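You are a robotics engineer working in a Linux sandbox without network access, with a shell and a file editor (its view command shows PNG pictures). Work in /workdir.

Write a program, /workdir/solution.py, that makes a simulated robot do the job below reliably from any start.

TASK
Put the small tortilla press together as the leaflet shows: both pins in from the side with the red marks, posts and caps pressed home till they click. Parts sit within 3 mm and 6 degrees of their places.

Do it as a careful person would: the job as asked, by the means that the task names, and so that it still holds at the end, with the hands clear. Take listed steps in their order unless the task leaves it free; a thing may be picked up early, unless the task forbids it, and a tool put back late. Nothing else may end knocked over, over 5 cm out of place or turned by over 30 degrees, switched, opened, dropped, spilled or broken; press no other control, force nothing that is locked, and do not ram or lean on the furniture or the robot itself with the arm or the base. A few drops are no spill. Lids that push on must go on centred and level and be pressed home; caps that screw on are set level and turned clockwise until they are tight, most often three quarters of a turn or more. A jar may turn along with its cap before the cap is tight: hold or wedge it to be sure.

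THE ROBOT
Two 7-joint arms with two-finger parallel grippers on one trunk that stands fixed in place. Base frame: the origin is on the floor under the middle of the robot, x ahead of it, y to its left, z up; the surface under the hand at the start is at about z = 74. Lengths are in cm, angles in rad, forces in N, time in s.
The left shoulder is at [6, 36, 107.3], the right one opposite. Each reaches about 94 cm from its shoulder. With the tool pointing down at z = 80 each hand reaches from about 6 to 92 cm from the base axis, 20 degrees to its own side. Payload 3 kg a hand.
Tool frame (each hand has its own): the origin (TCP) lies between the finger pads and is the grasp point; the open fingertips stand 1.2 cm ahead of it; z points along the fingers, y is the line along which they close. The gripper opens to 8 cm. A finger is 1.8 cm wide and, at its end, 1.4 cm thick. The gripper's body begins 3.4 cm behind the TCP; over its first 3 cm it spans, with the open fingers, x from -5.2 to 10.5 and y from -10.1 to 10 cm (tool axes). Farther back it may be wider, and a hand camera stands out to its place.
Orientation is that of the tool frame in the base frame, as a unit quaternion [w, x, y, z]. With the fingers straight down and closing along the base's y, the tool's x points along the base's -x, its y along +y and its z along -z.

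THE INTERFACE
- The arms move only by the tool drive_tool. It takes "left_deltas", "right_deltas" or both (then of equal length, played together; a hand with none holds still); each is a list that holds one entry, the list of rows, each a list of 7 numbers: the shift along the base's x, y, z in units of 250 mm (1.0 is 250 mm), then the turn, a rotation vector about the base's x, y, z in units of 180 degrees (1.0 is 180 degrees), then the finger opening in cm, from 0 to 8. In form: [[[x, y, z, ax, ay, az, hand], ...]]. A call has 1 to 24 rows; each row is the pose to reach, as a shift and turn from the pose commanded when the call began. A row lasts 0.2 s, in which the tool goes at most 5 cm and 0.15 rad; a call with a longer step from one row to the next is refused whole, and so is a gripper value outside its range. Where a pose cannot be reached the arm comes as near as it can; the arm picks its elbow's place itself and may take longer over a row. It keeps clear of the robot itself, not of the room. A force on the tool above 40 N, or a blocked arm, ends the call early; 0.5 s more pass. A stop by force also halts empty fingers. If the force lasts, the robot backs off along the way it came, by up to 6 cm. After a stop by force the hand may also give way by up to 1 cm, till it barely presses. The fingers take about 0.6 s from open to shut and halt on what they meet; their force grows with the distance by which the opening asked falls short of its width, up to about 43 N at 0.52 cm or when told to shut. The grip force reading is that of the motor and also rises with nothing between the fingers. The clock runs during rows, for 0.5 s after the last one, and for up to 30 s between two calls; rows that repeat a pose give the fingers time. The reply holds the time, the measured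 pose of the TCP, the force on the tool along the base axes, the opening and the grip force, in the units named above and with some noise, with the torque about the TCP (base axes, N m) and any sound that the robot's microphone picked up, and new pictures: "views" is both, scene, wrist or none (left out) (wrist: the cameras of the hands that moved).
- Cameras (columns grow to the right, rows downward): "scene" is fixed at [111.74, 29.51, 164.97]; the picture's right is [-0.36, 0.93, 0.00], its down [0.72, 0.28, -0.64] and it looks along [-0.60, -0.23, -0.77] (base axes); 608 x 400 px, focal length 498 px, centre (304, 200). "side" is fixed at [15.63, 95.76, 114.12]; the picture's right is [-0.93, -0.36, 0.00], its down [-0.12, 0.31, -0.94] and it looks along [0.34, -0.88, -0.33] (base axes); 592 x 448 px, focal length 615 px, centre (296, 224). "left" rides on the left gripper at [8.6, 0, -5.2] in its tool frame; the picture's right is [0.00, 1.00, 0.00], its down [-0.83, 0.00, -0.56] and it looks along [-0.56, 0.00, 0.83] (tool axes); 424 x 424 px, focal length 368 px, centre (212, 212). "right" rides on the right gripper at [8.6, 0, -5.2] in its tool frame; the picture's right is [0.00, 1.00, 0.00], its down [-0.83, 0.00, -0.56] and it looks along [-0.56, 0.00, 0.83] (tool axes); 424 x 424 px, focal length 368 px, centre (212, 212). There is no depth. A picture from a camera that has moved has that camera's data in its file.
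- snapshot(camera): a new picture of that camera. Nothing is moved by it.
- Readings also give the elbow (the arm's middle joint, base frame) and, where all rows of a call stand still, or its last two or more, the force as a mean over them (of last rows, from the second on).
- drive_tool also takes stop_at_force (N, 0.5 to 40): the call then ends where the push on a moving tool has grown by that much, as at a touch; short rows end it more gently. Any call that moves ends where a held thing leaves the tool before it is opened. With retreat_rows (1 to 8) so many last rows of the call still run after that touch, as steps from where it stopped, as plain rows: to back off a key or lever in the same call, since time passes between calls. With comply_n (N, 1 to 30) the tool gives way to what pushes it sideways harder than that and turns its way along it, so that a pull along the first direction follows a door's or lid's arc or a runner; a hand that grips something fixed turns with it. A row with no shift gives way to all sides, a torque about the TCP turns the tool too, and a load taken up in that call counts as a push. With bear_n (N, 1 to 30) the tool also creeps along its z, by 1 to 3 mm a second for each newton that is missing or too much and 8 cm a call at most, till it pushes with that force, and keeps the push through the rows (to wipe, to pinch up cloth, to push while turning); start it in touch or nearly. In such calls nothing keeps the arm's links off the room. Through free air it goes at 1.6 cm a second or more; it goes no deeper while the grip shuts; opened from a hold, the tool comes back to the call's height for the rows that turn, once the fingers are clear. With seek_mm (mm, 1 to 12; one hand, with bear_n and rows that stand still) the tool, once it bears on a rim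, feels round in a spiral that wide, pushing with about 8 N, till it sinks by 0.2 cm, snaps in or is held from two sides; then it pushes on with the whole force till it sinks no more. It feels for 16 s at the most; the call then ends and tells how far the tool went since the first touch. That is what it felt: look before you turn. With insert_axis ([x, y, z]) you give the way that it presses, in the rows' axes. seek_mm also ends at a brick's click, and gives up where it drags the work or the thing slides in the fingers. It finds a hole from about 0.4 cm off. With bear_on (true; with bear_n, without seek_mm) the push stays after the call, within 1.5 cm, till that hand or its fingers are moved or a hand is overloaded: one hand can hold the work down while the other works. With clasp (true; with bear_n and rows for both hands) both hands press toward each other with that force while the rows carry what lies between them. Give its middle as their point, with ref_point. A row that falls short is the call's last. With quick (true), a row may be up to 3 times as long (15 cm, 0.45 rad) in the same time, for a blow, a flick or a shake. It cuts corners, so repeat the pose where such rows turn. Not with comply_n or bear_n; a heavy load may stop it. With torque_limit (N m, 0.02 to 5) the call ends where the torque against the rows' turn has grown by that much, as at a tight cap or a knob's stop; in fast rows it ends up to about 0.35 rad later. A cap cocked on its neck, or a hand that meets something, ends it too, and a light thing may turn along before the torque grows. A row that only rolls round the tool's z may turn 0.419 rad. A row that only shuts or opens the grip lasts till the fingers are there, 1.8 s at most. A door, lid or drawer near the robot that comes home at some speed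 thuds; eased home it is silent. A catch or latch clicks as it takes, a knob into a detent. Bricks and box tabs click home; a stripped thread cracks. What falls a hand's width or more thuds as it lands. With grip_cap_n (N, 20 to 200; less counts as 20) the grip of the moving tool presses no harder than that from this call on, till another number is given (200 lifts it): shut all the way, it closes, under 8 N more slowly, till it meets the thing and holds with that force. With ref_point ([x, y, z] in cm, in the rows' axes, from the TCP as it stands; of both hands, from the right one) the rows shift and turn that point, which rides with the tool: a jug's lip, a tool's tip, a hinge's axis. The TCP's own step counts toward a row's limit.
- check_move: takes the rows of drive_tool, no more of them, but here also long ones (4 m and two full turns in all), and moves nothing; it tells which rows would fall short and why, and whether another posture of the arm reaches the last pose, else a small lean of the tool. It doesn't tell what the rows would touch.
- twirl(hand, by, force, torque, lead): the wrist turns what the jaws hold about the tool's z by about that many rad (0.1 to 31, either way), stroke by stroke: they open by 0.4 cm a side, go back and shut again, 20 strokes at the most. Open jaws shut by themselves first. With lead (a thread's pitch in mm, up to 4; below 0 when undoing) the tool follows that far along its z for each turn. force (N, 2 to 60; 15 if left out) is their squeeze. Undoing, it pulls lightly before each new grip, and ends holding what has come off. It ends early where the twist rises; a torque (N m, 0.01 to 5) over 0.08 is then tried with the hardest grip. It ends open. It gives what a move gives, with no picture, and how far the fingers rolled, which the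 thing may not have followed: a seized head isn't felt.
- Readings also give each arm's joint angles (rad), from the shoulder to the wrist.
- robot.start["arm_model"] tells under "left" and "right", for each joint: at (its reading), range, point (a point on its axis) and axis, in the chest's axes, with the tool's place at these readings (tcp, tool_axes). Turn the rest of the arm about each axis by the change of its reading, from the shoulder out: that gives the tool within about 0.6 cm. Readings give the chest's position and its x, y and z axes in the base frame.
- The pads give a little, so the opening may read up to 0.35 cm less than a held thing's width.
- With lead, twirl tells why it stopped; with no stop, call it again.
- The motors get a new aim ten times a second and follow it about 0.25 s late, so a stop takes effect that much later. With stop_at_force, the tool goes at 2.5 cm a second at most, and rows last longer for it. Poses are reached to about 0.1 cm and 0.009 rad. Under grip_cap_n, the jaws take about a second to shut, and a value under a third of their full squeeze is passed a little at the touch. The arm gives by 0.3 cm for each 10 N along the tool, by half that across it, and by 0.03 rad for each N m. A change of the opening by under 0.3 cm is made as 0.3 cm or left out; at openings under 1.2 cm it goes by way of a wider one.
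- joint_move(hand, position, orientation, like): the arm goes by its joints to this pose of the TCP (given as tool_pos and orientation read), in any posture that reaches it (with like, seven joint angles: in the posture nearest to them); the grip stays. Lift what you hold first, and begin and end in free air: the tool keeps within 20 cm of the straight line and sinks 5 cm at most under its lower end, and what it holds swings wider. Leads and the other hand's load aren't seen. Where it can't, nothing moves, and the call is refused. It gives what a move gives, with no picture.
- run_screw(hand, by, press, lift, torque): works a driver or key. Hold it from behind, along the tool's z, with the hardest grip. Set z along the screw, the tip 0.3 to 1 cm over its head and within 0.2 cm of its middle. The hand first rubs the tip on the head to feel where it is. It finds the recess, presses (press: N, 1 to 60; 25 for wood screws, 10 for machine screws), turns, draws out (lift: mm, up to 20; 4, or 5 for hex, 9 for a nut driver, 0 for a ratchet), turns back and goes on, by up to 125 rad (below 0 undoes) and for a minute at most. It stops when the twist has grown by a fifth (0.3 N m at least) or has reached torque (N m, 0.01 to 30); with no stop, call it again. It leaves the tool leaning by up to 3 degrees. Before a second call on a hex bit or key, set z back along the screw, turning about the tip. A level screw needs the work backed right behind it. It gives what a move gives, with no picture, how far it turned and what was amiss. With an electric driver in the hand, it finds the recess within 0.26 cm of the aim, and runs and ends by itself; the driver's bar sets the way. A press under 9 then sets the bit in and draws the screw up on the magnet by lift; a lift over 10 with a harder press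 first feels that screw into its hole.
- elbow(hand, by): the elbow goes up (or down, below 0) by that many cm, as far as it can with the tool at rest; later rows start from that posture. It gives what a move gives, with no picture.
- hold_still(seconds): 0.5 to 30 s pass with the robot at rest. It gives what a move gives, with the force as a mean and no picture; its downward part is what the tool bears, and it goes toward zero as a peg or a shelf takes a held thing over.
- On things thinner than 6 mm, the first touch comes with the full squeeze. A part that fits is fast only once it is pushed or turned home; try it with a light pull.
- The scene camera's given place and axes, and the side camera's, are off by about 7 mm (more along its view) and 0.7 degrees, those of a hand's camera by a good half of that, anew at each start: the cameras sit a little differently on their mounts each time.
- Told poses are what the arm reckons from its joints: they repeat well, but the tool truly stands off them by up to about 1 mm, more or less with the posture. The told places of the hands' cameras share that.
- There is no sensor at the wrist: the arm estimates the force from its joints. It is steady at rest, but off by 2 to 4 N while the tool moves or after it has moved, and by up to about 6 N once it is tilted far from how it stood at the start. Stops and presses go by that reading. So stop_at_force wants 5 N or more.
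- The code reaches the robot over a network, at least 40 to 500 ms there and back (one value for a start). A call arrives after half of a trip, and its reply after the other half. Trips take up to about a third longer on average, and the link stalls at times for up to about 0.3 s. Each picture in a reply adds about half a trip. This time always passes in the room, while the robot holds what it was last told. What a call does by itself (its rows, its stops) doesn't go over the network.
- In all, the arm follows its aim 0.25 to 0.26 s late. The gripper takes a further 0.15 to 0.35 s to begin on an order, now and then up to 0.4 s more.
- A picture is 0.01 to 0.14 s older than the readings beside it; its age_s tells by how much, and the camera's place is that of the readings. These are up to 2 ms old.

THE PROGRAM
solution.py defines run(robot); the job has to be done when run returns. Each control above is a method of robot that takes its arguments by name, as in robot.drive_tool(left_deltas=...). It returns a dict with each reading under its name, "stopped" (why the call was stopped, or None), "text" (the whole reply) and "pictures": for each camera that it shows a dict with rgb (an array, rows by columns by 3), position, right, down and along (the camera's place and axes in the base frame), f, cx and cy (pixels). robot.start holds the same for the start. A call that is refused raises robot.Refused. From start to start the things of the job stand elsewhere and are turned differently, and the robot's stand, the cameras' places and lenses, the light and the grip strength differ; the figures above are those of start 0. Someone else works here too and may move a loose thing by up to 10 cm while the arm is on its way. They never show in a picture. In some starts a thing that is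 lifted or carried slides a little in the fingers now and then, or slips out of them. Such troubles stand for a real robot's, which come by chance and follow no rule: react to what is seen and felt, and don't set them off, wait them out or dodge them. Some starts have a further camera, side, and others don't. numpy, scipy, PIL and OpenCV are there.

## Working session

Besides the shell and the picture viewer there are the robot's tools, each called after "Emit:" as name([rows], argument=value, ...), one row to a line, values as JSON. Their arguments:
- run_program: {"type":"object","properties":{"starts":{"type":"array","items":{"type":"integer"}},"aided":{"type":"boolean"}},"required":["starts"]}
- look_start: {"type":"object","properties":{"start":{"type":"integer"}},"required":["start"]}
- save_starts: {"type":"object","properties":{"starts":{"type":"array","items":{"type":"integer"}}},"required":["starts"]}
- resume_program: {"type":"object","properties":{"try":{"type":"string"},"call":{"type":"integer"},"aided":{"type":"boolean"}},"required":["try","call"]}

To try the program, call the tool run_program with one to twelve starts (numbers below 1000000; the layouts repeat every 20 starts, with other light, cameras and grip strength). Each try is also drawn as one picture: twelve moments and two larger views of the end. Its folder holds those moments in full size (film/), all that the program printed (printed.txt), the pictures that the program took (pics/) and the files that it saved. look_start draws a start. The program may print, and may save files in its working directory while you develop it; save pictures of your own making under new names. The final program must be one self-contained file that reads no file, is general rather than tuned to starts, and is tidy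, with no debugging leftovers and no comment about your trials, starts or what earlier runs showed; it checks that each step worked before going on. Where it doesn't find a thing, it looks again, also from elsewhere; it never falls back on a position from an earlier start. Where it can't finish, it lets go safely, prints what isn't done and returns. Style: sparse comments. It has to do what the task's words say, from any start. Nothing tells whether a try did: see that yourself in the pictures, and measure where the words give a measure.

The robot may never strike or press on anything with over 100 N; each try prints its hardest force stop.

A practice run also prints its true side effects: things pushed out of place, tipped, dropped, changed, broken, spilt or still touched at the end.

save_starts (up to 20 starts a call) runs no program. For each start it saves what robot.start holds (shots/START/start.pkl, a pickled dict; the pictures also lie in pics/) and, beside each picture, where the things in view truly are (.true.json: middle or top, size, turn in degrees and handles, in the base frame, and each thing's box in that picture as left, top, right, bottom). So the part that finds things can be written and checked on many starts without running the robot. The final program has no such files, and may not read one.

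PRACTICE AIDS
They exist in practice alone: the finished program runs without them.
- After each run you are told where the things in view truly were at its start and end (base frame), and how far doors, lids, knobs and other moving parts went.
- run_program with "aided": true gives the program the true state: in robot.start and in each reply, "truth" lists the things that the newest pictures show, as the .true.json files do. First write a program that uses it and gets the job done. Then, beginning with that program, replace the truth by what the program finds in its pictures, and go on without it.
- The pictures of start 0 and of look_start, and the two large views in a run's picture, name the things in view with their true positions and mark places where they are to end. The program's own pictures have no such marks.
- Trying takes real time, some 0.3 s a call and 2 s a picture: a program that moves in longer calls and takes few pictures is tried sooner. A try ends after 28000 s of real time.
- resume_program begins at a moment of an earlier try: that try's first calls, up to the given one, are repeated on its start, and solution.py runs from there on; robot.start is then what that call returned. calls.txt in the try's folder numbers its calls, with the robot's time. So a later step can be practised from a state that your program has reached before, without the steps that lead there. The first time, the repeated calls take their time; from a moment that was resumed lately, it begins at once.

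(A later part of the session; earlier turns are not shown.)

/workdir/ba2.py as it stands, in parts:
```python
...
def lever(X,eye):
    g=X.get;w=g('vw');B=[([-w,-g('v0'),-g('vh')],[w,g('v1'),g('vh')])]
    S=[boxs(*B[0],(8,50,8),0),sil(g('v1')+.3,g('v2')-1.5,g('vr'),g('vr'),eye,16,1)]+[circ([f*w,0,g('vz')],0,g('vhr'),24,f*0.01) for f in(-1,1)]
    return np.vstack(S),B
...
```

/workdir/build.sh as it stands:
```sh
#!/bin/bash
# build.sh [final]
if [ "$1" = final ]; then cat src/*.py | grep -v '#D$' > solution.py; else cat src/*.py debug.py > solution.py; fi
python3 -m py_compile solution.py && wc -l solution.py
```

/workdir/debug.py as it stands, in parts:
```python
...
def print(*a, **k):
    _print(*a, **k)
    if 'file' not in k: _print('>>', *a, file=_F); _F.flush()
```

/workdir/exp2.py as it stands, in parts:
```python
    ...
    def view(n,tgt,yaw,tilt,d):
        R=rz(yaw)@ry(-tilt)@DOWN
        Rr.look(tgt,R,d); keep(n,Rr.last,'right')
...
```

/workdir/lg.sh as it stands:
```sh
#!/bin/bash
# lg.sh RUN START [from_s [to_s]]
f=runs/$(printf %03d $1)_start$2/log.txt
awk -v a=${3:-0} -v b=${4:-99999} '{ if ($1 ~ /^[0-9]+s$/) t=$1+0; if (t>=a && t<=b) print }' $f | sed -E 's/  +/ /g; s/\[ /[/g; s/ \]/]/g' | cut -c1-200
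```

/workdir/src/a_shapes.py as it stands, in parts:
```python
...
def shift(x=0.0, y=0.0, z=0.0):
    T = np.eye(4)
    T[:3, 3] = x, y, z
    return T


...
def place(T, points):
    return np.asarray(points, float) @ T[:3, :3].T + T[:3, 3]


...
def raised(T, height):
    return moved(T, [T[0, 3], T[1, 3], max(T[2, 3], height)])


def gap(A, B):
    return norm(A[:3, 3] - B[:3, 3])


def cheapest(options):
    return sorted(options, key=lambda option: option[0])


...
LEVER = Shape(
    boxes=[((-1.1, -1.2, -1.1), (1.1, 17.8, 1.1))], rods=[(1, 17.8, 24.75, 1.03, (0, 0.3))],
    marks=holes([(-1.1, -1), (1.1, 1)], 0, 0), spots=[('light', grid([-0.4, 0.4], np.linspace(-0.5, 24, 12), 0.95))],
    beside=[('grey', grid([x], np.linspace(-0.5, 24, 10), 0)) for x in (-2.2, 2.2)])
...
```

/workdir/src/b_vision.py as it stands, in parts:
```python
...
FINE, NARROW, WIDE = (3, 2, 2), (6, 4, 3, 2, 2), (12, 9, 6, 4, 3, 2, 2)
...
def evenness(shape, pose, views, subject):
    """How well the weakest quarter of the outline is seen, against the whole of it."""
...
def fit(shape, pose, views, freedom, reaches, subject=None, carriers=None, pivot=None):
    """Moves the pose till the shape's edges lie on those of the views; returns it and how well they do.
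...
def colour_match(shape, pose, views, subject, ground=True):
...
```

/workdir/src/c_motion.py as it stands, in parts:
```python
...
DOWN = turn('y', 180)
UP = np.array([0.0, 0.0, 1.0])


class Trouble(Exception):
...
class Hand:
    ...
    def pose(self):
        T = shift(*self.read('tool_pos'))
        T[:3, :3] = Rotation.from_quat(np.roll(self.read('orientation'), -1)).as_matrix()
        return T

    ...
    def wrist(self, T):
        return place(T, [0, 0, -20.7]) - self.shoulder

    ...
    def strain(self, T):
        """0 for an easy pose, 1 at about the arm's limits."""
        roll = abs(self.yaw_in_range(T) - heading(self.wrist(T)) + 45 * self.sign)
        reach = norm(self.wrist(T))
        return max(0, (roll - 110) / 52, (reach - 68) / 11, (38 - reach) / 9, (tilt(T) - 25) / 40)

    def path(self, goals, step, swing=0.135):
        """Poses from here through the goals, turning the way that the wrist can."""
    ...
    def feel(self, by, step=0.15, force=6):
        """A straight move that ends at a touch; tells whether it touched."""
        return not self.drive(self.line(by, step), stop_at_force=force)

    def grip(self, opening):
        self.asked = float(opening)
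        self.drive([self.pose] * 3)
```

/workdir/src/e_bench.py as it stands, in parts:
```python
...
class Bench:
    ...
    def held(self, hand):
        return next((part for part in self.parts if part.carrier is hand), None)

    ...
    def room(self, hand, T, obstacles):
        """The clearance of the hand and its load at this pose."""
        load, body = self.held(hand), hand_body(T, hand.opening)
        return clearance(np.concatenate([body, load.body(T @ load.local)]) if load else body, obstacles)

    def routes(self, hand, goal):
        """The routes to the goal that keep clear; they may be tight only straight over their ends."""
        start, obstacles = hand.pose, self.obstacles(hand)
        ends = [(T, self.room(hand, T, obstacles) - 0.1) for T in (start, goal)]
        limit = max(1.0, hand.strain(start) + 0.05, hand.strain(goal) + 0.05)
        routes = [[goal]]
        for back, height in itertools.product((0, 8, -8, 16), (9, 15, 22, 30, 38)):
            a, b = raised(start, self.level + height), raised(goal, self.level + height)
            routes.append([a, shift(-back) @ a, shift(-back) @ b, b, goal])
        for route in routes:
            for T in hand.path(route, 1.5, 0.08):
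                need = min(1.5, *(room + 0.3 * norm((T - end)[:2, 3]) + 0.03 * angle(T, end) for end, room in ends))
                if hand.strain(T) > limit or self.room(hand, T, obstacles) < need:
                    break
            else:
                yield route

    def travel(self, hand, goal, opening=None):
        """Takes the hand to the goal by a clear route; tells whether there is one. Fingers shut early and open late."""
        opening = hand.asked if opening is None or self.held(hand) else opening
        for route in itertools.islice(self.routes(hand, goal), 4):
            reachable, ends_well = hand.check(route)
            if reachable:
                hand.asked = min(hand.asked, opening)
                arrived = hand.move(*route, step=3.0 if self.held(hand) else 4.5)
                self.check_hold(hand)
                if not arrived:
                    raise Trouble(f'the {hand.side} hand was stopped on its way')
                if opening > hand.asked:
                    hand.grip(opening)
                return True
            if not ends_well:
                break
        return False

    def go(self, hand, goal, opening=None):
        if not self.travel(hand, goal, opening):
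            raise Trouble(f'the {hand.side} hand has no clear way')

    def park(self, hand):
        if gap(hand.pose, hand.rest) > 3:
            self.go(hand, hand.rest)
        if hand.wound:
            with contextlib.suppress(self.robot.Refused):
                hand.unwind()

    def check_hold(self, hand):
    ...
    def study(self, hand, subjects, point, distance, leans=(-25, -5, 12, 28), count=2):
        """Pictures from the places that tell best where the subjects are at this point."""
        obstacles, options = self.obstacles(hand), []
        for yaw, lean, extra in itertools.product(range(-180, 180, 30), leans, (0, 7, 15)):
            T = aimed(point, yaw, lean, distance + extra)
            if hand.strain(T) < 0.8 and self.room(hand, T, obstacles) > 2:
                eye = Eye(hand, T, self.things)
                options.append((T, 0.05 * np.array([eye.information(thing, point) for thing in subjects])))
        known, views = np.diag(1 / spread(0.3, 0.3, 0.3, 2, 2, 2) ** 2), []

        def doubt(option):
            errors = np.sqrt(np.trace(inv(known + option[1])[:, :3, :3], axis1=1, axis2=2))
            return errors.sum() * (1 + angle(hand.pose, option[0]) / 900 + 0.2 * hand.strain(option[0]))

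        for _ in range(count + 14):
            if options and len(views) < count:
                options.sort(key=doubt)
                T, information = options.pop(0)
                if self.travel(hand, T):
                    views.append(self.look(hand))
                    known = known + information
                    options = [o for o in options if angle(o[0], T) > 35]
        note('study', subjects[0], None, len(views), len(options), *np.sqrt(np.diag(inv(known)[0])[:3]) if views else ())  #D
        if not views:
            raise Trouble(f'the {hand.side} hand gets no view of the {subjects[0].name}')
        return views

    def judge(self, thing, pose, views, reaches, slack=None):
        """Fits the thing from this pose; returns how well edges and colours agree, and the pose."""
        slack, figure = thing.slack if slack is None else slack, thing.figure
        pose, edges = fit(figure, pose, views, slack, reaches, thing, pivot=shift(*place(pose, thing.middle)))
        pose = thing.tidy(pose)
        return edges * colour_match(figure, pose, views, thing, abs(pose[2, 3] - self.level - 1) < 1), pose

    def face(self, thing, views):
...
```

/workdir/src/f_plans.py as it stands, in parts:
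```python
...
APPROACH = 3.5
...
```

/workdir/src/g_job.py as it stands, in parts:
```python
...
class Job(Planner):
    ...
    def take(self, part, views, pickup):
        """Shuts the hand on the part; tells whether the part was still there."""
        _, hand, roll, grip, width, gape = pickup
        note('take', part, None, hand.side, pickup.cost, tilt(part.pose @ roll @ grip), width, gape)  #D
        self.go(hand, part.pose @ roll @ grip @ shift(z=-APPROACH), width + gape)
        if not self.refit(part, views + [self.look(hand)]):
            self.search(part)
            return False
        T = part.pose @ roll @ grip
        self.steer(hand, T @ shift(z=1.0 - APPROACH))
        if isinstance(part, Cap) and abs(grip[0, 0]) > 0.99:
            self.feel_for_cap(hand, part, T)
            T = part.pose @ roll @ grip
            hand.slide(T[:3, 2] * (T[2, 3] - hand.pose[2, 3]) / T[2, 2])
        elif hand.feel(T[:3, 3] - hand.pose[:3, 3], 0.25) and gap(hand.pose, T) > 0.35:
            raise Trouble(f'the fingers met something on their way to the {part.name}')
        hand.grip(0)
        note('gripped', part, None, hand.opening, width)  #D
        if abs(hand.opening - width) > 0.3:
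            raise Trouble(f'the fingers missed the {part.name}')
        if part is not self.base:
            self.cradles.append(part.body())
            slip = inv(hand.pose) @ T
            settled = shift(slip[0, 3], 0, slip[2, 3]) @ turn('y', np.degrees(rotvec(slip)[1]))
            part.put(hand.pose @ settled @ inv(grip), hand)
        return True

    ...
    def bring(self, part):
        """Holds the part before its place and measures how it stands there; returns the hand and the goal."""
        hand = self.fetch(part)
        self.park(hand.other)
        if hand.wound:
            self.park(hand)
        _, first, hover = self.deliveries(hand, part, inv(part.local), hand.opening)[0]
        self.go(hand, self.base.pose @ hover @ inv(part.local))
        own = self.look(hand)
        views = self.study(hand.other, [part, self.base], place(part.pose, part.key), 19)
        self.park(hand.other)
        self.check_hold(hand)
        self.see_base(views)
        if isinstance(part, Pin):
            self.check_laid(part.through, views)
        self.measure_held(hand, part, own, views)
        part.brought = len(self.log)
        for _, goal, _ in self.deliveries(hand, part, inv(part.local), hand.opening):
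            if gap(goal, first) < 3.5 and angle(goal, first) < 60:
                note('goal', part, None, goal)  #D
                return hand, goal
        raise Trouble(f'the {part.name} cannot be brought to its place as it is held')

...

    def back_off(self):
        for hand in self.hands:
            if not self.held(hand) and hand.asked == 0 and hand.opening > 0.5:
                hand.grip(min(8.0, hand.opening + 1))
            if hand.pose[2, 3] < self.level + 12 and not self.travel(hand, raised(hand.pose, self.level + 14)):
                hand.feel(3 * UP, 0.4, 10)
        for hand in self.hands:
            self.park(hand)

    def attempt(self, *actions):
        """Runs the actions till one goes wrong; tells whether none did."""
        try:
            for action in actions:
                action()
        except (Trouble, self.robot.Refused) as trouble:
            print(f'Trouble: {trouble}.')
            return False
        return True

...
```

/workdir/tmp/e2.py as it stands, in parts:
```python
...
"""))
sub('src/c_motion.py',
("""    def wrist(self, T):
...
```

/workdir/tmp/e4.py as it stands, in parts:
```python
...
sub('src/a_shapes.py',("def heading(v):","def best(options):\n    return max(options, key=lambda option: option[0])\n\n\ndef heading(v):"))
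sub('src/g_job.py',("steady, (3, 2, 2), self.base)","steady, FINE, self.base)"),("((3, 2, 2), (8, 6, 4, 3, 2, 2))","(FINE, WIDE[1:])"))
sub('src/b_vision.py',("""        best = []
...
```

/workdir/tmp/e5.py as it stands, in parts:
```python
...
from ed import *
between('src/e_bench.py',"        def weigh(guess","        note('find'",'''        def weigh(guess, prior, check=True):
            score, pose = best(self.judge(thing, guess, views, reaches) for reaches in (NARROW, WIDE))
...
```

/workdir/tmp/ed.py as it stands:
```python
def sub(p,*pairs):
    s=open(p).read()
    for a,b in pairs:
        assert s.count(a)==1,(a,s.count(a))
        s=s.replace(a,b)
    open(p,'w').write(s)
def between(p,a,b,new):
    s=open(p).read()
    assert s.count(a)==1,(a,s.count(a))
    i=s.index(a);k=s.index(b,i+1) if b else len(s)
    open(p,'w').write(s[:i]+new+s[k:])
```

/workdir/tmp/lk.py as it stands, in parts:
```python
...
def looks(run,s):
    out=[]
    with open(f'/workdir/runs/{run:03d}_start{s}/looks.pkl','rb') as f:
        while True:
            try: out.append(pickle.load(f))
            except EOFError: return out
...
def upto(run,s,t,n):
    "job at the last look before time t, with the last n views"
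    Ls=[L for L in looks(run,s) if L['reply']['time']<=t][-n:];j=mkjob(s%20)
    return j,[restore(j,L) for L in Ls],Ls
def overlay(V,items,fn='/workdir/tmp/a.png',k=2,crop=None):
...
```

Emit:
run_program(starts=[1,12,3,9], aided=true)

```text
start 1: the program ran to its end; ended at 818 s after 434 calls; force stops 0; side effects: none; picture: runs/022_start1/film.png
truly, at the start (base frame, cm): press base middle [47.0, 14.7, 77.7], turned -89.0 degrees; press lid middle [51.1, 51.8, 76.9], turned -3.0 degrees; press lever middle [59.6, -18.3, 76.7], turned -163.0 degrees; long hinge pin middle [50.4, -11.4, 76.2], turned -179.0 degrees; short lever pin middle [43.5, -13.3, 76.2], turned -179.0 degrees; press post middle [36.4, 28.4, 79.2], turned -89.0 degrees; press post middle [37.2, 0.4, 79.2], turned -89.0 degrees; pin cap middle [49.4, 33.7, 76.4], turned 1.0 degrees; pin cap middle [42.4, 33.6, 76.4], turned 1.0 degrees; grey work board middle [47.8, 14.7, 75.1], turned -89.0 degrees; tortilla press leaflet middle [77.3, 16.5, 87.3], turned -89.0 degrees
truly, at the end (base frame, cm): press base middle [45.1, 15.9, 77.7], turned -88.0 degrees; press lid middle [47.4, 16.0, 79.7], turned -88.0 degrees; press lever middle [47.9, 16.0, 82.6], turned -88.0 degrees; long hinge pin middle [55.0, 16.1, 79.0], turned -178.0 degrees; short lever pin middle [36.1, 15.5, 82.6], turned -178.0 degrees; press post middle [36.1, 17.7, 80.3], turned -88.0 degrees; press post middle [36.2, 13.5, 80.3], turned -88.0 degrees; pin cap middle [54.8, 22.3, 79.0], turned 2.0 degrees; pin cap middle [36.0, 19.7, 82.6], turned 2.0 degrees
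The press is together.

start 12: the program ran to its end; ended at 1182 s after 527 calls; force stops 0; side effects: none; picture: runs/022_start12/film.png
truly, at the start (base frame, cm): press base middle [42.6, 13.0, 77.7], turned -90.0 degrees; press lid middle [54.2, 50.5, 76.9], turned -112.0 degrees; press lever middle [57.7, -8.9, 76.6], turned -177.0 degrees; long hinge pin middle [45.3, -13.1, 76.2], turned 180.0 degrees; short lever pin middle [38.3, -14.8, 76.2], turned 180.0 degrees; press post middle [32.5, 27.1, 79.2], turned -90.0 degrees; press post middle [32.4, -0.9, 79.2], turned -90.0 degrees; pin cap middle [45.6, 32.0, 76.4], turned 0.0 degrees; pin cap middle [38.6, 32.0, 76.4], turned 0.0 degrees; tortilla press leaflet middle [72.5, 15.2, 87.3], turned -89.0 degrees; grey work board middle [43.4, 13.0, 75.1], turned -90.0 degrees
truly, at the end (base frame, cm): press base middle [39.8, 9.0, 77.7], turned -91.0 degrees; press lid middle [42.0, 8.9, 79.7], turned -91.0 degrees; press lever middle [42.6, 8.9, 82.6], turned -92.0 degrees; long hinge pin middle [49.6, 8.7, 79.0], turned 179.0 degrees; short lever pin middle [30.8, 9.1, 82.6], turned 179.0 degrees; press post middle [30.8, 11.3, 80.3], turned -91.0 degrees; press post middle [30.7, 7.1, 80.3], turned -91.0 degrees; pin cap middle [49.7, 14.9, 79.0], turned -1.0 degrees; pin cap middle [30.9, 13.3, 82.6], turned -1.0 degrees
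Trouble: the lever could not be picked up.
Trouble: the lever could not be picked up.
The press is together.

start 3: the program ran to its end; ended at 159 s after 160 calls; force stops 0; side effects: tp post1 is still touched; picture: runs/022_start3/film.png
truly, at the start (base frame, cm): press base middle [49.0, 8.9, 77.7], turned 92.0 degrees; press lid middle [45.1, 42.3, 76.9], turned -77.0 degrees; press lever middle [63.6, -15.9, 76.9], turned -14.0 degrees; long hinge pin middle [54.6, -15.9, 76.2], turned -179.0 degrees; short lever pin middle [47.7, -17.7, 76.2], turned -179.0 degrees; press post middle [40.8, 24.0, 79.2], turned -89.0 degrees; press post middle [41.4, -4.0, 79.2], turned -89.0 degrees; pin cap middle [53.7, 29.3, 76.4], turned 1.0 degrees; pin cap middle [46.8, 29.1, 76.4], turned 1.0 degrees; tortilla press leaflet middle [81.6, 15.5, 87.3], turned -92.0 degrees; grey work board middle [52.1, 10.2, 75.1], turned -89.0 degrees
truly, at the end (base frame, cm): press base middle [49.0, 8.9, 77.7], turned 92.0 degrees; press lid middle [45.1, 42.3, 76.9], turned -77.0 degrees; press lever middle [63.6, -15.9, 76.9], turned -14.0 degrees; long hinge pin middle [54.6, -15.9, 76.2], turned -179.0 degrees; short lever pin middle [47.7, -17.7, 76.2], turned -179.0 degrees; press post middle [40.8, 24.0, 79.2], turned -89.0 degrees; press post middle [58.1, 7.1, 86.6], turned -88.0 degrees; pin cap middle [53.7, 29.3, 76.4], turned 1.0 degrees; pin cap middle [46.8, 29.1, 76.4], turned 1.0 degrees; grey work board middle [52.1, 10.2, 75.1], turned -89.0 degrees; tortilla press leaflet middle [81.6, 15.5, 87.3], turned -92.0 degrees
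Trouble: the left hand has no clear way.
Trouble: the left hand has no clear way.
Trouble: the left hand has no clear way.
Trouble: the left hand has no clear way.
Trouble: the left hand has no clear way.
Trouble: the left hand has no clear way.
Trouble: the left hand has no clear way.
Trouble: the left hand has no clear way.
Trouble: the left hand has no clear way.
Trouble: the left hand has no clear way.
Trouble: the left hand has no clear way.
Trouble: the left hand has no clear way.
Trouble: the left hand has no clear way.
Trouble: the left hand has no clear way.
Trouble: the left hand has no clear way.
Trouble: the left hand has no clear way.
Trouble: the left hand has no clear way.
Trouble: the left hand has no clear way.
Trouble: the left hand has no clear way.
Trouble: the left hand has no clear way.
Trouble: the left hand has no clear way.
Not done: first post, second post, lid, long pin, long pin's cap, lever, short pin, short pin's cap.

start 9: the program ran to its end; ended at 1384 s after 454 calls; force stops 0; side effects: tp post0 on the floor; picture: runs/022_start9/film.png
truly, at the start (base frame, cm): press base middle [55.6, 12.3, 77.7], turned -90.0 degrees; press lid middle [56.5, 45.6, 76.9], turned -89.0 degrees; press lever middle [70.6, -2.2, 76.6], turned 6.0 degrees; long hinge pin middle [58.4, -13.8, 76.2], turned -180.0 degrees; short lever pin middle [51.4, -15.5, 76.2], turned -180.0 degrees; press post middle [45.3, 26.3, 79.2], turned -90.0 degrees; press post middle [45.4, -1.7, 79.2], turned -90.0 degrees; pin cap middle [58.4, 31.3, 76.4], turned 0.0 degrees; pin cap middle [51.4, 31.3, 76.4], turned 0.0 degrees; grey work board middle [56.4, 12.3, 75.1], turned -90.0 degrees; tortilla press leaflet middle [86.5, 9.2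, 87.3], turned -91.0 degrees
truly, at the end (base frame, cm): press base middle [55.6, 12.3, 77.7], turned -90.0 degrees; press lid middle [56.5, 45.6, 76.9], turned -89.0 degrees; press lever middle [70.6, -2.2, 76.6], turned 6.0 degrees; long hinge pin middle [58.4, -13.8, 76.2], turned -180.0 degrees; short lever pin middle [51.4, -15.5, 76.2], turned -180.0 degrees; press post middle [28.2, 77.0, 1.5], turned 175.0 degrees; press post middle [46.6, 10.2, 80.3], turned -90.0 degrees; pin cap middle [58.4, 31.3, 76.4], turned 0.0 degrees; pin cap middle [51.4, 31.3, 76.4], turned 0.0 degrees
Trouble: the second post slipped out of the left hand.
Trouble: the second post is nowhere to be seen.
Trouble: the second post is nowhere to be seen.
Trouble: the second post is nowhere to be seen.
Trouble: the second post is nowhere to be seen.
Trouble: the second post is nowhere to be seen.
Trouble: the second post is nowhere to be seen.
Trouble: the second post is nowhere to be seen.
Trouble: the second post is nowhere to be seen.
Not done: second post, lid, long pin, long pin's cap, lever, short pin, short pin's cap.
```

```bash
cd /workdir; ./lg.sh 22 9 100 260 | cut -c1-220; echo =====; ./lg.sh 22 3 75 135| cut -c1-260 | head -30; echo ====; ./lg.sh 22 12 480 900 | grep -v -e study| cut -c1-150 | head -60
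```

```text
110s study first post 2 75 0.02 0.02 0.03 
110s find first post @[45.43 -1.72 80.27] -90 0.70 0.70 31 ERR [0.03 -0.01 0.1] tilt 0
110s face first post 0.29 -0.35 
110s take first post right 0.24 0.29 2.92 1.80 
120s refit first post @[45.42 -1.71 80.27] -90 0.73 0.80 ERR [0.02 -0. 0.1] tilt 0
126s gripped first post 2.90 2.92 
144s study first post 2 1 0.06 0.07 0.04 
150s see base @[55.54 12.26 78.01] -90 0.84 0.85 0.01 ERR [-0.06 -0.04 0.11] tilt 0
150s held first post @[46.53 10.12 84.1] -90 0.79 2 [0.06 0.08 -0.07 | -0.1 0.2 -0.3] ERR [0.03 -0.08 0.13] tilt 0
150s goal first post [2.12 -9.80 1.10 | 0.0 0.0 0.0] 
155s probe first post 0.00 0.00 0 1.19 -0.10 -0.90 -1.50 
157s post down first post -0.02 0.00 0.13 
164s press first post True 19.60 4 
186s study second post 2 67 0.02 0.02 0.02 
186s find second post @[45.3 26.24 80.26] -90 0.80 0.80 31 ERR [-0. -0.06 0.09] tilt 0
186s face second post 0.60 -0.37 
186s take second post left 0.24 0.13 2.92 1.80 
198s refit second post @[45.27 26.22 80.24] -89 0.76 0.87 ERR [-0.02 -0.08 0.07] tilt 0
206s gripped second post 2.90 2.92 
 ! 211s left [40.67 52.49 100.91] ['heard: thud', 'stopped in row 11 (left hand): the held thing left the tool; the commanded pose is now the measured one']
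>> Trouble: the second post slipped out of the left hand.
 ! 212s left [39.97 56.03 103.08] ['heard: thud']
221s study second post 2 24 0.07 0.06 0.12 
221s find second post @[24.01 67.29 75.03] 54 0.12 0.12 181 ERR [-22.58 56.12 -5.28] tilt 0
=====
106s study first post 2 73 0.02 0.02 0.02 
106s find first post @[41.43 -4.03 80.22] 91 0.98 0.29 31 ERR [0.03 -0.03 0.05] tilt 0
106s face first post 0.15 -0.36 
106s take first post right 0.40 0.21 2.92 1.80 
117s refit first post @[41.44 -4.03 80.23] 92 0.83 0.81 ERR [0.04 -0.02 0.06] tilt 0
123s gripped first post 2.90 2.92 
 check left fall short: row 7, 8 (row 7: the arm would meet the other arm; short by 0.4 cm and 0.0 rad; another posture of the arm reaches the
 check left fall short: row 8, 9, 10 (row 8: the arm would meet the other arm; short by 1.9 cm and 0.0 rad; another posture of the arm reaches
 check left fall short: row 9, 10 (row 9: the arm would meet the other arm; short by 0.4 cm and 0.0 rad; another posture of the arm reaches th
 check left fall short: row 10, 11, 12 (row 10: the arm would meet the other arm; short by 1.9 cm and 0.0 rad; another posture of the arm reac
 check left fall short: row 6, 7, 8, 9, 10, 11 (row 6: the arm would meet the other arm; short by 4.2 cm and 0.332 rad; another posture of the
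====
486s cap touch long pin's cap True 0.96 0.20 
489s gripped long pin's cap 1.69 1.70 
514s unwind right [0.04 -0.49 -0.55 2.61 -0.3 0.98 -0.28] 
514s see base @[39.75 8.96 77.97] -91 0.59 0.59 0.02 ERR [0.05 -0.04 0.07] tilt 0
514s held long pin's cap @[49.83 17.09 80.15] -92 0.50 54 [0.02 0.04 -0.04 | -0.0 0.4 0.2] ERR [0.03 0.09 -0.05] tilt 90
514s goal long pin's cap [-6.20 9.00 3.80 | -38.0 0.0 0.0] 
523s home long pin True -0.04 0 
530s cap on long pin's cap 0.00 0.00 0.74 
547s press long pin's cap True 18.73 6 
552s head long pin's cap [7.46 9.02 4.5] 
568s find lever @[57.31 -1.89 76.68] 4 0.44 0.40 115 ERR [-0.39 7.01 0.08] tilt 21
568s face lever -0.19 -0.37 
602s find lever @[57.73 -8.84 76.65] -176 0.68 0.44 31 ERR [0.03 0.06 0.05] tilt 21
602s face lever 0.30 -0.38 
620s find lever @[57.28 -1.87 76.68] 4 0.43 0.41 115 ERR [-0.42 7.03 0.08] tilt 21
620s face lever -0.20 -0.38 
649s find lever @[57.75 -8.83 76.64] -176 0.64 0.43 31 ERR [0.05 0.07 0.04] tilt 21
649s face lever 0.30 -0.38 
666s find lever @[57.29 -1.87 76.68] 4 0.41 0.40 115 ERR [-0.41 7.03 0.08] tilt 21
666s face lever -0.19 -0.38 
696s find lever @[57.76 -8.84 76.65] -176 0.64 0.44 31 ERR [0.06 0.06 0.05] tilt 21
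696s face lever 0.30 -0.38 
713s find lever @[57.31 -1.9 76.7] 4 0.42 0.41 115 ERR [-0.39 7. 0.1] tilt 21
713s face lever -0.20 -0.37 
>> Trouble: the lever could not be picked up.
747s find lever @[57.74 -8.84 76.63] -176 0.51 0.38 31 ERR [0.04 0.06 0.03] tilt 21
747s face lever 0.30 -0.40 
765s find lever @[57.33 -1.89 76.67] 4 0.43 0.40 115 ERR [-0.37 7.01 0.07] tilt 21
765s face lever -0.20 -0.37 
797s find lever @[57.75 -8.84 76.63] -176 0.69 0.46 31 ERR [0.05 0.06 0.03] tilt 21
797s face lever 0.30 -0.39 
814s find lever @[57.3 -1.89 76.68] 4 0.43 0.40 115 ERR [-0.4 7.01 0.08] tilt 21
814s face lever -0.19 -0.39 
847s find lever @[57.75 -8.84 76.66] -176 0.64 0.43 31 ERR [0.05 0.06 0.06] tilt 21
847s face lever 0.30 -0.39 
865s find lever @[57.31 -1.88 76.68] 4 0.42 0.39 115 ERR [-0.39 7.02 0.08] tilt 21
865s face lever -0.20 -0.38 
898s find lever @[57.76 -8.84 76.64] -176 0.65 0.43 31 ERR [0.06 0.06 0.04] tilt 21
898s face lever 0.30 -0.38 
>> Trouble: the lever could not be picked up.
```

```bash
cd /workdir/tmp && cat > v5.py <<'EOF'
from lk import *
j,V,Ls=upto(22,12,620.6,2)
T=j.lever.pose
for R in (FINE,NARROW,WIDE):
    sc,p=j.judge(j.lever,T,V,R);print(sc,gap(p,T),fit(LEVER,p,V,j.lever.slack,(),j.lever)[1],colour_match(LEVER,p,V,j.lever),evenness(LEVER,p,V,j.lever))
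overlay(V,[(j.lever,T)],'/workdir/tmp/o1.png',k=2)
a=cv2.imread('o1.png');b=np.hstack([np.dstack([v.colours['light'],v.colours['grey'],v.colours['dark']])[::-1,::-1]*255 for v in V]).astype(np.uint8)
import glob
c=cv2.imread(sorted(glob.glob('/workdir/runs/022_start3/film/*'))[-1]);print(sorted(glob.glob('/workdir/runs/022_start3/film/*'))[-3:])
c=cv2.resize(c,(848,424*c.shape[0]*2//c.shape[1]));c=cv2.copyMakeBorder(c,0,max(0,600-c.shape[0]),0,0,0)[:600]
cv2.imwrite('a.png',np.vstack([a,np.hstack([cv2.copyMakeBorder(b,0,176,0,0,0),c])]))
L=looks(22,3)[-1]['reply'];print({k:v for k,v in L.items() if 'tool_pos' in k or 'elbow' in k or 'angles' in k or 'orient' in k})
EOF
python3 v5.py
```

```text
0.4037435804644149 0.04336930117832153 0.7952221774424432 0.5077116709231078 0.7058371400329383
0.40375283853129007 0.0433544549334815 0.7952404123332392 0.5077116709231078 0.7059899183505902
0.4037463239747017 0.043355426712148176 0.7952275811202468 0.5077116709231078 0.7060099722246441
['/workdir/runs/022_start3/film/09_139s.png', '/workdir/runs/022_start3/film/10_147s.png', '/workdir/runs/022_start3/film/11_159s.png']
{'left_tool_pos': [40.79, -2.96, 94.38], 'left_orientation': [0.232, -0.251, 0.938, 0.06], 'left_joint angles': [-0.798, -0.595, 1.747, 2.351, 0.171, 0.648, 1.382], 'left_elbow': [-1.4, 16.78, 132.7], 'right_tool_pos': [58.11, 7.06, 85.65], 'right_orientation': [-0.001, 0.717, -0.697, 0.001], 'right_joint angles': [0.482, 0.663, 0.237, 1.7, -0.208, 0.798, -0.784], 'right_elbow': [28.0, -22.29, 127.31]}
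```

View /workdir/tmp/a.png

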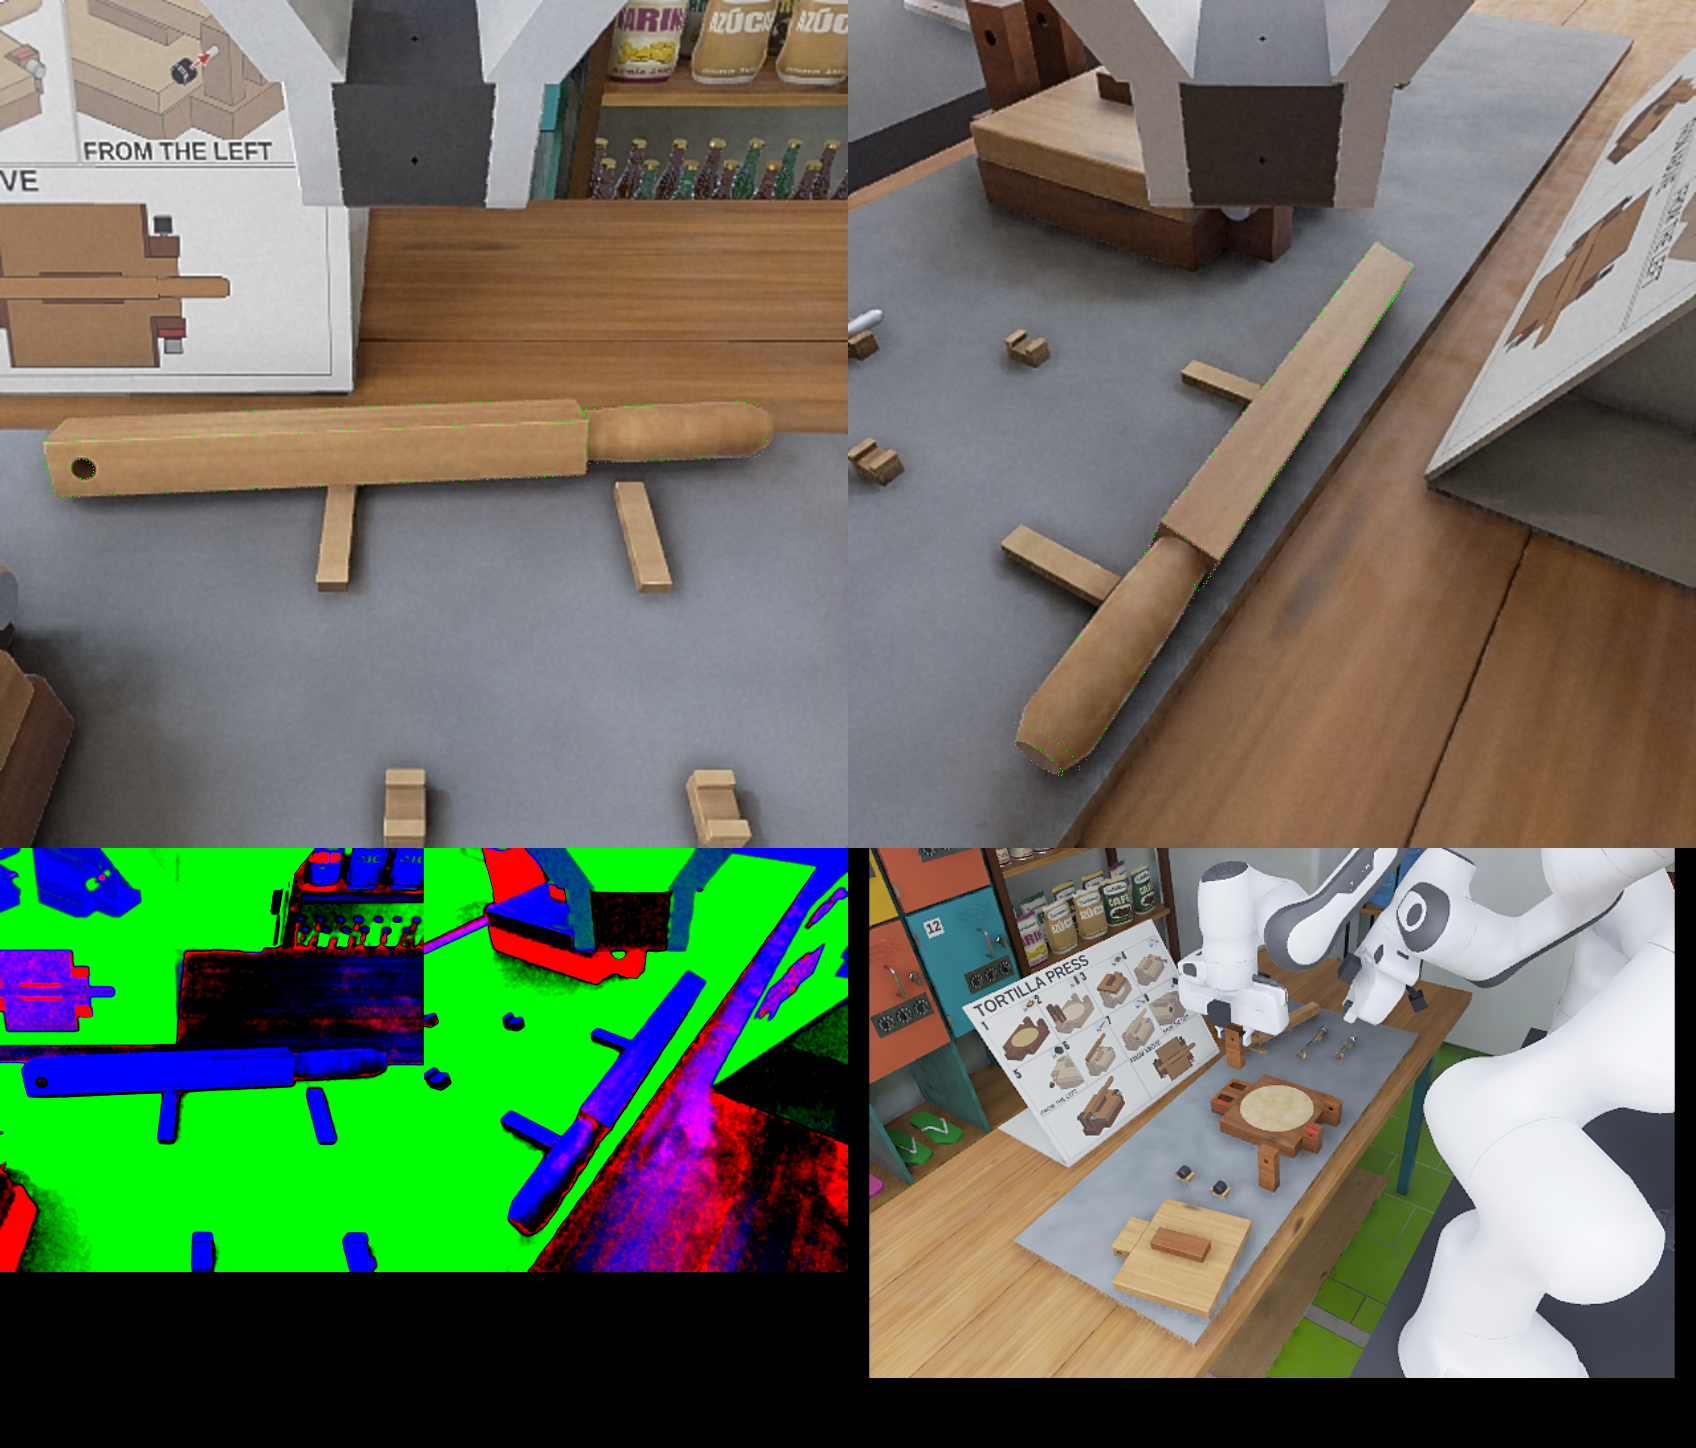

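```bash
cd /workdir && cat > tmp/e6.py <<'EOF'
import sys; sys.path.insert(0,'/workdir/tmp')
from ed import *
sub('src/e_bench.py',
("""        return edges * colour_match(figure, pose, views, thing, abs(pose[2, 3] - self.level - 1) < 1), pose
""","""        distant = min(gap(view.camera, pose @ shift(*thing.middle)) for view in views) > thing.distance + 9
        return edges * colour_match(figure, pose, views, thing, distant and pose[2, 3] < self.level + 2), pose
"""),
("""        routes = [[goal]]
        for back, height in itertools.product((0, 8, -8, 16), (9, 15, 22, 30, 38)):
            a, b = raised(start, self.level + height), raised(goal, self.level + height)
            routes.append([a, shift(-back) @ a, shift(-back) @ b, b, goal])
        for route in routes:
""","""        routes, backs = {(): (0, [goal])}, (0, -4, -8, 4) if self.held(hand) else (0, 8, -8, 16)
        for back, height in itertools.product(backs, (7, 9, 11, 13, 15, 18, 22, 30, 38)):
            a, b = raised(start, self.level + height), raised(goal, self.level + height)
            routes.setdefault((back, a[2, 3], b[2, 3]), (height + abs(back), [a, shift(-back) @ a, shift(-back) @ b, b, goal]))
        for _, route in cheapest(routes.values()):
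"""),
("""        \"\"\"The routes to the goal that keep clear; they may be tight only straight over their ends.\"\"\"
""","""        \"\"\"The routes to the goal that keep clear, lowest first; they may be tight only straight over their ends.\"\"\"
"""),
("itertools.islice(self.routes(hand, goal), 4)","itertools.islice(self.routes(hand, goal), tries)"),
("def travel(self, hand, goal, opening=None):","def travel(self, hand, goal, opening=None, tries=5):"),
("        if not self.travel(hand, goal, opening):\n","        if not self.travel(hand, goal, opening, 30):\n"),
("step=3.0 if self.held(hand) else 4.5","step=2.0 if self.held(hand) else 4.5"),
("""            if hand.strain(T) < 0.8 and self.room(hand, T, obstacles) > 2:
""","""            crossed = (hand.sign * (place(T, ARM) - place(hand.other.pose, ARM))[:, 1] < -2).any()
            if not crossed and hand.strain(T) < 0.8 and self.room(hand, T, obstacles) > 2:
"""))
sub('src/c_motion.py',("UP = np.array([0.0, 0.0, 1.0])\n","UP = np.array([0.0, 0.0, 1.0])\nARM = [(0, 0, 0), (0, 0, -20.7)]\n"),("place(T, [0, 0, -20.7])","place(T, ARM[1])"))
sub('src/g_job.py',
("""        if hand.wound:
            self.park(hand)
        _, first""","""        _, first"""),
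("""        self.go(hand, part.pose @ roll @ grip @ shift(z=-APPROACH), width + gape)
""","""        if hand.wound:
            self.park(hand)
        self.go(hand, part.pose @ roll @ grip @ shift(z=-APPROACH), width + gape)
"""))
between('src/g_job.py',"    def back_off","    def attempt",'''    def back_off(self):
        """Empty hands go to their rests; a load stays low over the table."""
        for hand in self.hands:
            if not self.held(hand):
                if hand.asked == 0 and hand.opening > 0.5:
                    hand.grip(min(8.0, hand.opening + 1))
                if not self.travel(hand, raised(hand.pose, self.level + 14)):
                    hand.feel(3 * UP, 0.4, 10)
        for hand in sorted(self.hands, key=lambda h: gap(h.pose, h.rest)):
            if not self.held(hand):
                self.park(hand)

''')
EOF
python3 tmp/e6.py; ./build.sh
```

```text
1796 solution.py
```

Emit:
run_program(starts=[3,9,7,11,15,19], aided=true)

```text
start 3: the program ran to its end; ended at 911 s after 499 calls; force stops 0; side effects: none; picture: runs/023_start3/film.png
truly, at the start (base frame, cm): press base middle [49.0, 8.9, 77.7], turned 92.0 degrees; press lid middle [45.1, 42.3, 76.9], turned -77.0 degrees; press lever middle [63.6, -15.9, 76.9], turned -14.0 degrees; long hinge pin middle [54.6, -15.9, 76.2], turned -179.0 degrees; short lever pin middle [47.7, -17.7, 76.2], turned -179.0 degrees; press post middle [40.8, 24.0, 79.2], turned -89.0 degrees; press post middle [41.4, -4.0, 79.2], turned -89.0 degrees; pin cap middle [53.7, 29.3, 76.4], turned 1.0 degrees; pin cap middle [46.8, 29.1, 76.4], turned 1.0 degrees; tortilla press leaflet middle [81.6, 15.5, 87.3], turned -92.0 degrees; grey work board middle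 [52.1, 10.2, 75.1], turned -89.0 degrees
truly, at the end (base frame, cm): press base middle [47.3, 9.0, 77.7], turned -90.0 degrees; press lid middle [49.6, 9.0, 79.7], turned -90.0 degrees; press lever middle [50.1, 9.1, 82.6], turned -90.0 degrees; long hinge pin middle [57.1, 8.8, 79.0], turned 180.0 degrees; short lever pin middle [38.3, 8.9, 82.6], turned 180.0 degrees; press post middle [38.3, 6.9, 80.3], turned 90.0 degrees; press post middle [38.3, 11.1, 80.3], turned 90.0 degrees; pin cap middle [57.1, 15.0, 79.0], turned 0.0 degrees; pin cap middle [38.4, 13.1, 82.6], turned 0.0 degrees
Trouble: the lid slipped out of the left hand.
Trouble: the lid slipped out of the left hand.
The press is together.

start 9: the program ran to its end; ended at 921 s after 423 calls; force stops 0; side effects: none; picture: runs/023_start9/film.png
truly, at the start (base frame, cm): press base middle [55.6, 12.3, 77.7], turned -90.0 degrees; press lid middle [56.5, 45.6, 76.9], turned -89.0 degrees; press lever middle [70.6, -2.2, 76.6], turned 6.0 degrees; long hinge pin middle [58.4, -13.8, 76.2], turned -180.0 degrees; short lever pin middle [51.4, -15.5, 76.2], turned -180.0 degrees; press post middle [45.3, 26.3, 79.2], turned -90.0 degrees; press post middle [45.4, -1.7, 79.2], turned -90.0 degrees; pin cap middle [58.4, 31.3, 76.4], turned 0.0 degrees; pin cap middle [51.4, 31.3, 76.4], turned 0.0 degrees; grey work board middle [56.4, 12.3, 75.1], turned -90.0 degrees; tortilla press leaflet middle [86.5, 9.2, 87.3], turned -91.0 degrees
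truly, at the end (base frame, cm): press base middle [55.6, 12.4, 77.7], turned -90.0 degrees; press lid middle [57.9, 12.4, 79.7], turned -90.0 degrees; press lever middle [70.3, -2.2, 76.3], turned 6.0 degrees; long hinge pin middle [65.4, 12.3, 79.0], turned -180.0 degrees; short lever pin middle [51.4, -15.5, 76.2], turned -180.0 degrees; press post middle [46.6, 14.4, 80.3], turned -90.0 degrees; press post middle [46.6, 10.2, 80.3], turned -90.0 degrees; pin cap middle [65.4, 18.5, 79.0], turned 0.0 degrees; pin cap middle [51.4, 31.3, 76.4], turned 0.0 degrees
Trouble: there is no way to take the lever.
Trouble: there is no way to take the lever.
Trouble: there is no way to take the lever.
Trouble: there is no way to take the lever.
Trouble: there is no way to take the lever.
Trouble: there is no way to take the lever.
Trouble: there is no way to take the lever.
Trouble: there is no way to take the lever.
Trouble: there is no way to take the lever.
Not done: lever, short pin, short pin's cap.

start 7: the program ran to its end; ended at 259 s after 179 calls; force stops 0; side effects: none; picture: runs/023_start7/film.png
truly, at the start (base frame, cm): press base middle [42.6, 17.1, 77.7], turned 94.0 degrees; press lid middle [52.4, 55.2, 76.9], turned 124.0 degrees; press lever middle [37.6, -19.1, 76.3], turned 100.0 degrees; long hinge pin middle [45.4, -5.7, 76.2], turned -179.0 degrees; short lever pin middle [38.5, -7.6, 76.2], turned -179.0 degrees; press post middle [31.6, 34.1, 79.2], turned -89.0 degrees; press post middle [32.2, 6.1, 79.2], turned -89.0 degrees; pin cap middle [44.6, 39.4, 76.4], turned 1.0 degrees; pin cap middle [37.6, 39.2, 76.4], turned 1.0 degrees; grey work board middle [42.9, 20.4, 75.1], turned -89.0 degrees; tortilla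 press leaflet middle [72.9, 15.9, 87.3], turned -90.0 degrees
truly, at the end (base frame, cm): press base middle [42.6, 17.1, 77.7], turned 95.0 degrees; press lid middle [52.4, 55.2, 76.9], turned 124.0 degrees; press lever middle [37.6, -19.1, 76.3], turned 100.0 degrees; long hinge pin middle [45.4, -5.7, 76.2], turned -179.0 degrees; short lever pin middle [38.5, -7.6, 76.2], turned -179.0 degrees; press post middle [51.8, 15.7, 80.3], turned -85.0 degrees; press post middle [51.4, 19.9, 80.3], turned -85.0 degrees; pin cap middle [44.6, 39.4, 76.4], turned 1.0 degrees; pin cap middle [37.6, 39.2, 76.4], turned 1.0 degrees
Trouble: there is no way to make room round the base.
Trouble: there is no way to make room round the base.
Trouble: there is no way to make room round the base.
Trouble: there is no way to make room round the base.
Trouble: there is no way to make room round the base.
Trouble: there is no way to make room round the base.
Trouble: there is no way to make room round the base.
Trouble: there is no way to make room round the base.
Trouble: there is no way to make room round the base.
Not done: lid, long pin, long pin's cap, lever, short pin, short pin's cap.

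start 11: the program ran to its end; ended at 737 s after 362 calls; force stops 0; side effects: tp lever is still touched; picture: runs/023_start11/film.png
truly, at the start (base frame, cm): press base middle [37.1, 0.6, 77.7], turned 85.0 degrees; press lid middle [47.0, 40.2, 76.9], turned 106.0 degrees; press lever middle [54.3, -19.1, 76.9], turned 1.0 degrees; long hinge pin middle [43.6, -24.3, 76.2], turned 178.0 degrees; short lever pin middle [36.5, -25.8, 76.2], turned 178.0 degrees; press post middle [31.9, 16.3, 79.2], turned -92.0 degrees; press post middle [31.0, -11.7, 79.2], turned -92.0 degrees; pin cap middle [45.1, 20.8, 76.4], turned -2.0 degrees; pin cap middle [38.1, 21.1, 76.4], turned -2.0 degrees; tortilla press leaflet middle [72.6, 0.6, 87.3], turned -89.0 degrees; grey work board middle [42.4, 1.9, 75.1], turned -92.0 degrees
truly, at the end (base frame, cm): press base middle [37.0, 1.0, 77.7], turned -86.0 degrees; press lid middle [39.3, 1.1, 79.7], turned -85.0 degrees; press lever middle [39.8, 1.1, 86.0], turned -86.0 degrees; long hinge pin middle [46.9, 1.6, 79.0], turned -175.0 degrees; short lever pin middle [36.5, -25.8, 76.2], turned 178.0 degrees; press post middle [28.2, -1.8, 80.3], turned 94.0 degrees; press post middle [27.9, 2.4, 80.3], turned 94.0 degrees; pin cap middle [46.4, 7.8, 79.0], turned 5.0 degrees; pin cap middle [38.1, 21.1, 76.4], turned -2.0 degrees; grey work board middle [42.5, 1.9, 75.1], turned -92.0 degrees; tortilla press leaflet middle [72.6, 0.6, 87.3], turned -89.0 degrees
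Trouble: the left hand has no clear way.
Trouble: the left hand has no clear way.
Trouble: the left hand has no clear way.
Trouble: the left hand has no clear way.
Trouble: the left hand has no clear way.
Trouble: the left hand has no clear way.
Trouble: the left hand has no clear way.
Trouble: the left hand has no clear way.
Trouble: the left hand has no clear way.
Trouble: the left hand has no clear way.
Trouble: the left hand has no clear way.
Trouble: the left hand has no clear way.
Trouble: the left hand has no clear way.
Trouble: the left hand has no clear way.
Trouble: the left hand has no clear way.
Trouble: the left hand has no clear way.
Trouble: the left hand has no clear way.
Trouble: the left hand has no clear way.
Trouble: the left hand has no clear way.
Trouble: the left hand has no clear way.
Trouble: the left hand has no clear way.
Not done: lever, short pin, short pin's cap.

start 15: the program ran to its end; ended at 881 s after 410 calls; force stops 0; side effects: none; picture: runs/023_start15/film.png
truly, at the start (base frame, cm): press base middle [45.4, 9.7, 77.7], turned -95.0 degrees; press lid middle [61.6, 49.4, 76.9], turned -180.0 degrees; press lever middle [64.6, -16.1, 76.9], turned 180.0 degrees; long hinge pin middle [55.5, -15.8, 76.2], turned 180.0 degrees; short lever pin middle [48.5, -17.5, 76.2], turned -180.0 degrees; press post middle [42.6, 24.4, 79.2], turned -90.0 degrees; press post middle [42.6, -3.6, 79.2], turned -90.0 degrees; pin cap middle [55.7, 29.4, 76.4], turned 0.0 degrees; pin cap middle [48.7, 29.4, 76.4], turned 0.0 degrees; grey work board middle [53.6, 10.4, 75.1], turned -90.0 degrees; tortilla press leaflet middle [82.1, 9.2, 87.3], turned -88.0 degrees
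truly, at the end (base frame, cm): press base middle [45.4, 9.8, 77.7], turned -95.0 degrees; press lid middle [47.7, 9.7, 79.7], turned -95.0 degrees; press lever middle [48.2, 9.5, 82.6], turned -96.0 degrees; long hinge pin middle [55.2, 8.9, 79.0], turned 175.0 degrees; short lever pin middle [36.4, 10.5, 82.6], turned 175.0 degrees; press post middle [36.6, 12.7, 80.3], turned -95.0 degrees; press post middle [36.2, 8.5, 80.3], turned -95.0 degrees; pin cap middle [55.7, 15.0, 79.0], turned -5.0 degrees; pin cap middle [36.8, 14.7, 82.6], turned -5.0 degrees
The press is together.

start 19: the program ran to its end; ended at 995 s after 486 calls; force stops 0; side effects: tp lever is still touched; picture: runs/023_start19/film.png
truly, at the start (base frame, cm): press base middle [45.6, 15.3, 77.7], turned -88.0 degrees; press lid middle [43.3, 44.7, 76.9], turned 14.0 degrees; press lever middle [46.7, -23.3, 76.3], turned 178.0 degrees; long hinge pin middle [43.1, -15.5, 76.2], turned 178.0 degrees; short lever pin middle [36.0, -17.0, 76.2], turned 178.0 degrees; press post middle [31.5, 25.0, 79.2], turned -92.0 degrees; press post middle [30.6, -2.9, 79.2], turned -92.0 degrees; pin cap middle [44.8, 29.6, 76.4], turned -2.0 degrees; pin cap middle [37.8, 29.8, 76.4], turned -2.0 degrees; tortilla press leaflet middle [71.8, 15.7, 87.3], turned -89.0 degrees; grey work board middle [42.0, 10.7, 75.1], turned -92.0 degrees
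truly, at the end (base frame, cm): press base middle [40.4, 10.8, 77.7], turned -89.0 degrees; press lid middle [42.7, 10.9, 79.7], turned -89.0 degrees; press lever middle [43.2, 10.9, 85.9], turned -89.0 degrees; long hinge pin middle [50.2, 10.9, 79.0], turned -179.0 degrees; short lever pin middle [36.0, -17.0, 76.2], turned 178.0 degrees; press post middle [31.3, 12.8, 80.3], turned -89.0 degrees; press post middle [31.4, 8.6, 80.3], turned -89.0 degrees; pin cap middle [50.1, 17.1, 79.0], turned 1.0 degrees; pin cap middle [37.8, 29.8, 76.4], turned -2.0 degrees; grey work board middle [42.0, 10.7, 75.1], turned -92.0 degrees; tortilla press leaflet middle [71.8, 15.7, 87.3], turned -89.0 degrees
Trouble: there is no way to take the long pin.
Trouble: the long pin is not home.
Trouble: the left hand has no clear way.
Trouble: the left hand has no clear way.
Trouble: the left hand has no clear way.
Trouble: the left hand has no clear way.
Trouble: the left hand has no clear way.
Trouble: the left hand has no clear way.
Trouble: the left hand has no clear way.
Trouble: the left hand has no clear way.
Trouble: the left hand has no clear way.
Trouble: the left hand has no clear way.
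Trouble: the left hand has no clear way.
Trouble: the left hand has no clear way.
Trouble: the left hand has no clear way.
Trouble: the left hand has no clear way.
Trouble: the left hand has no clear way.
Trouble: the left hand has no clear way.
Trouble: the left hand has no clear way.
Trouble: the left hand has no clear way.
Trouble: the left hand has no clear way.
Trouble: the left hand has no clear way.
Trouble: the left hand has no clear way.
Not done: lever, short pin, short pin's cap.
```

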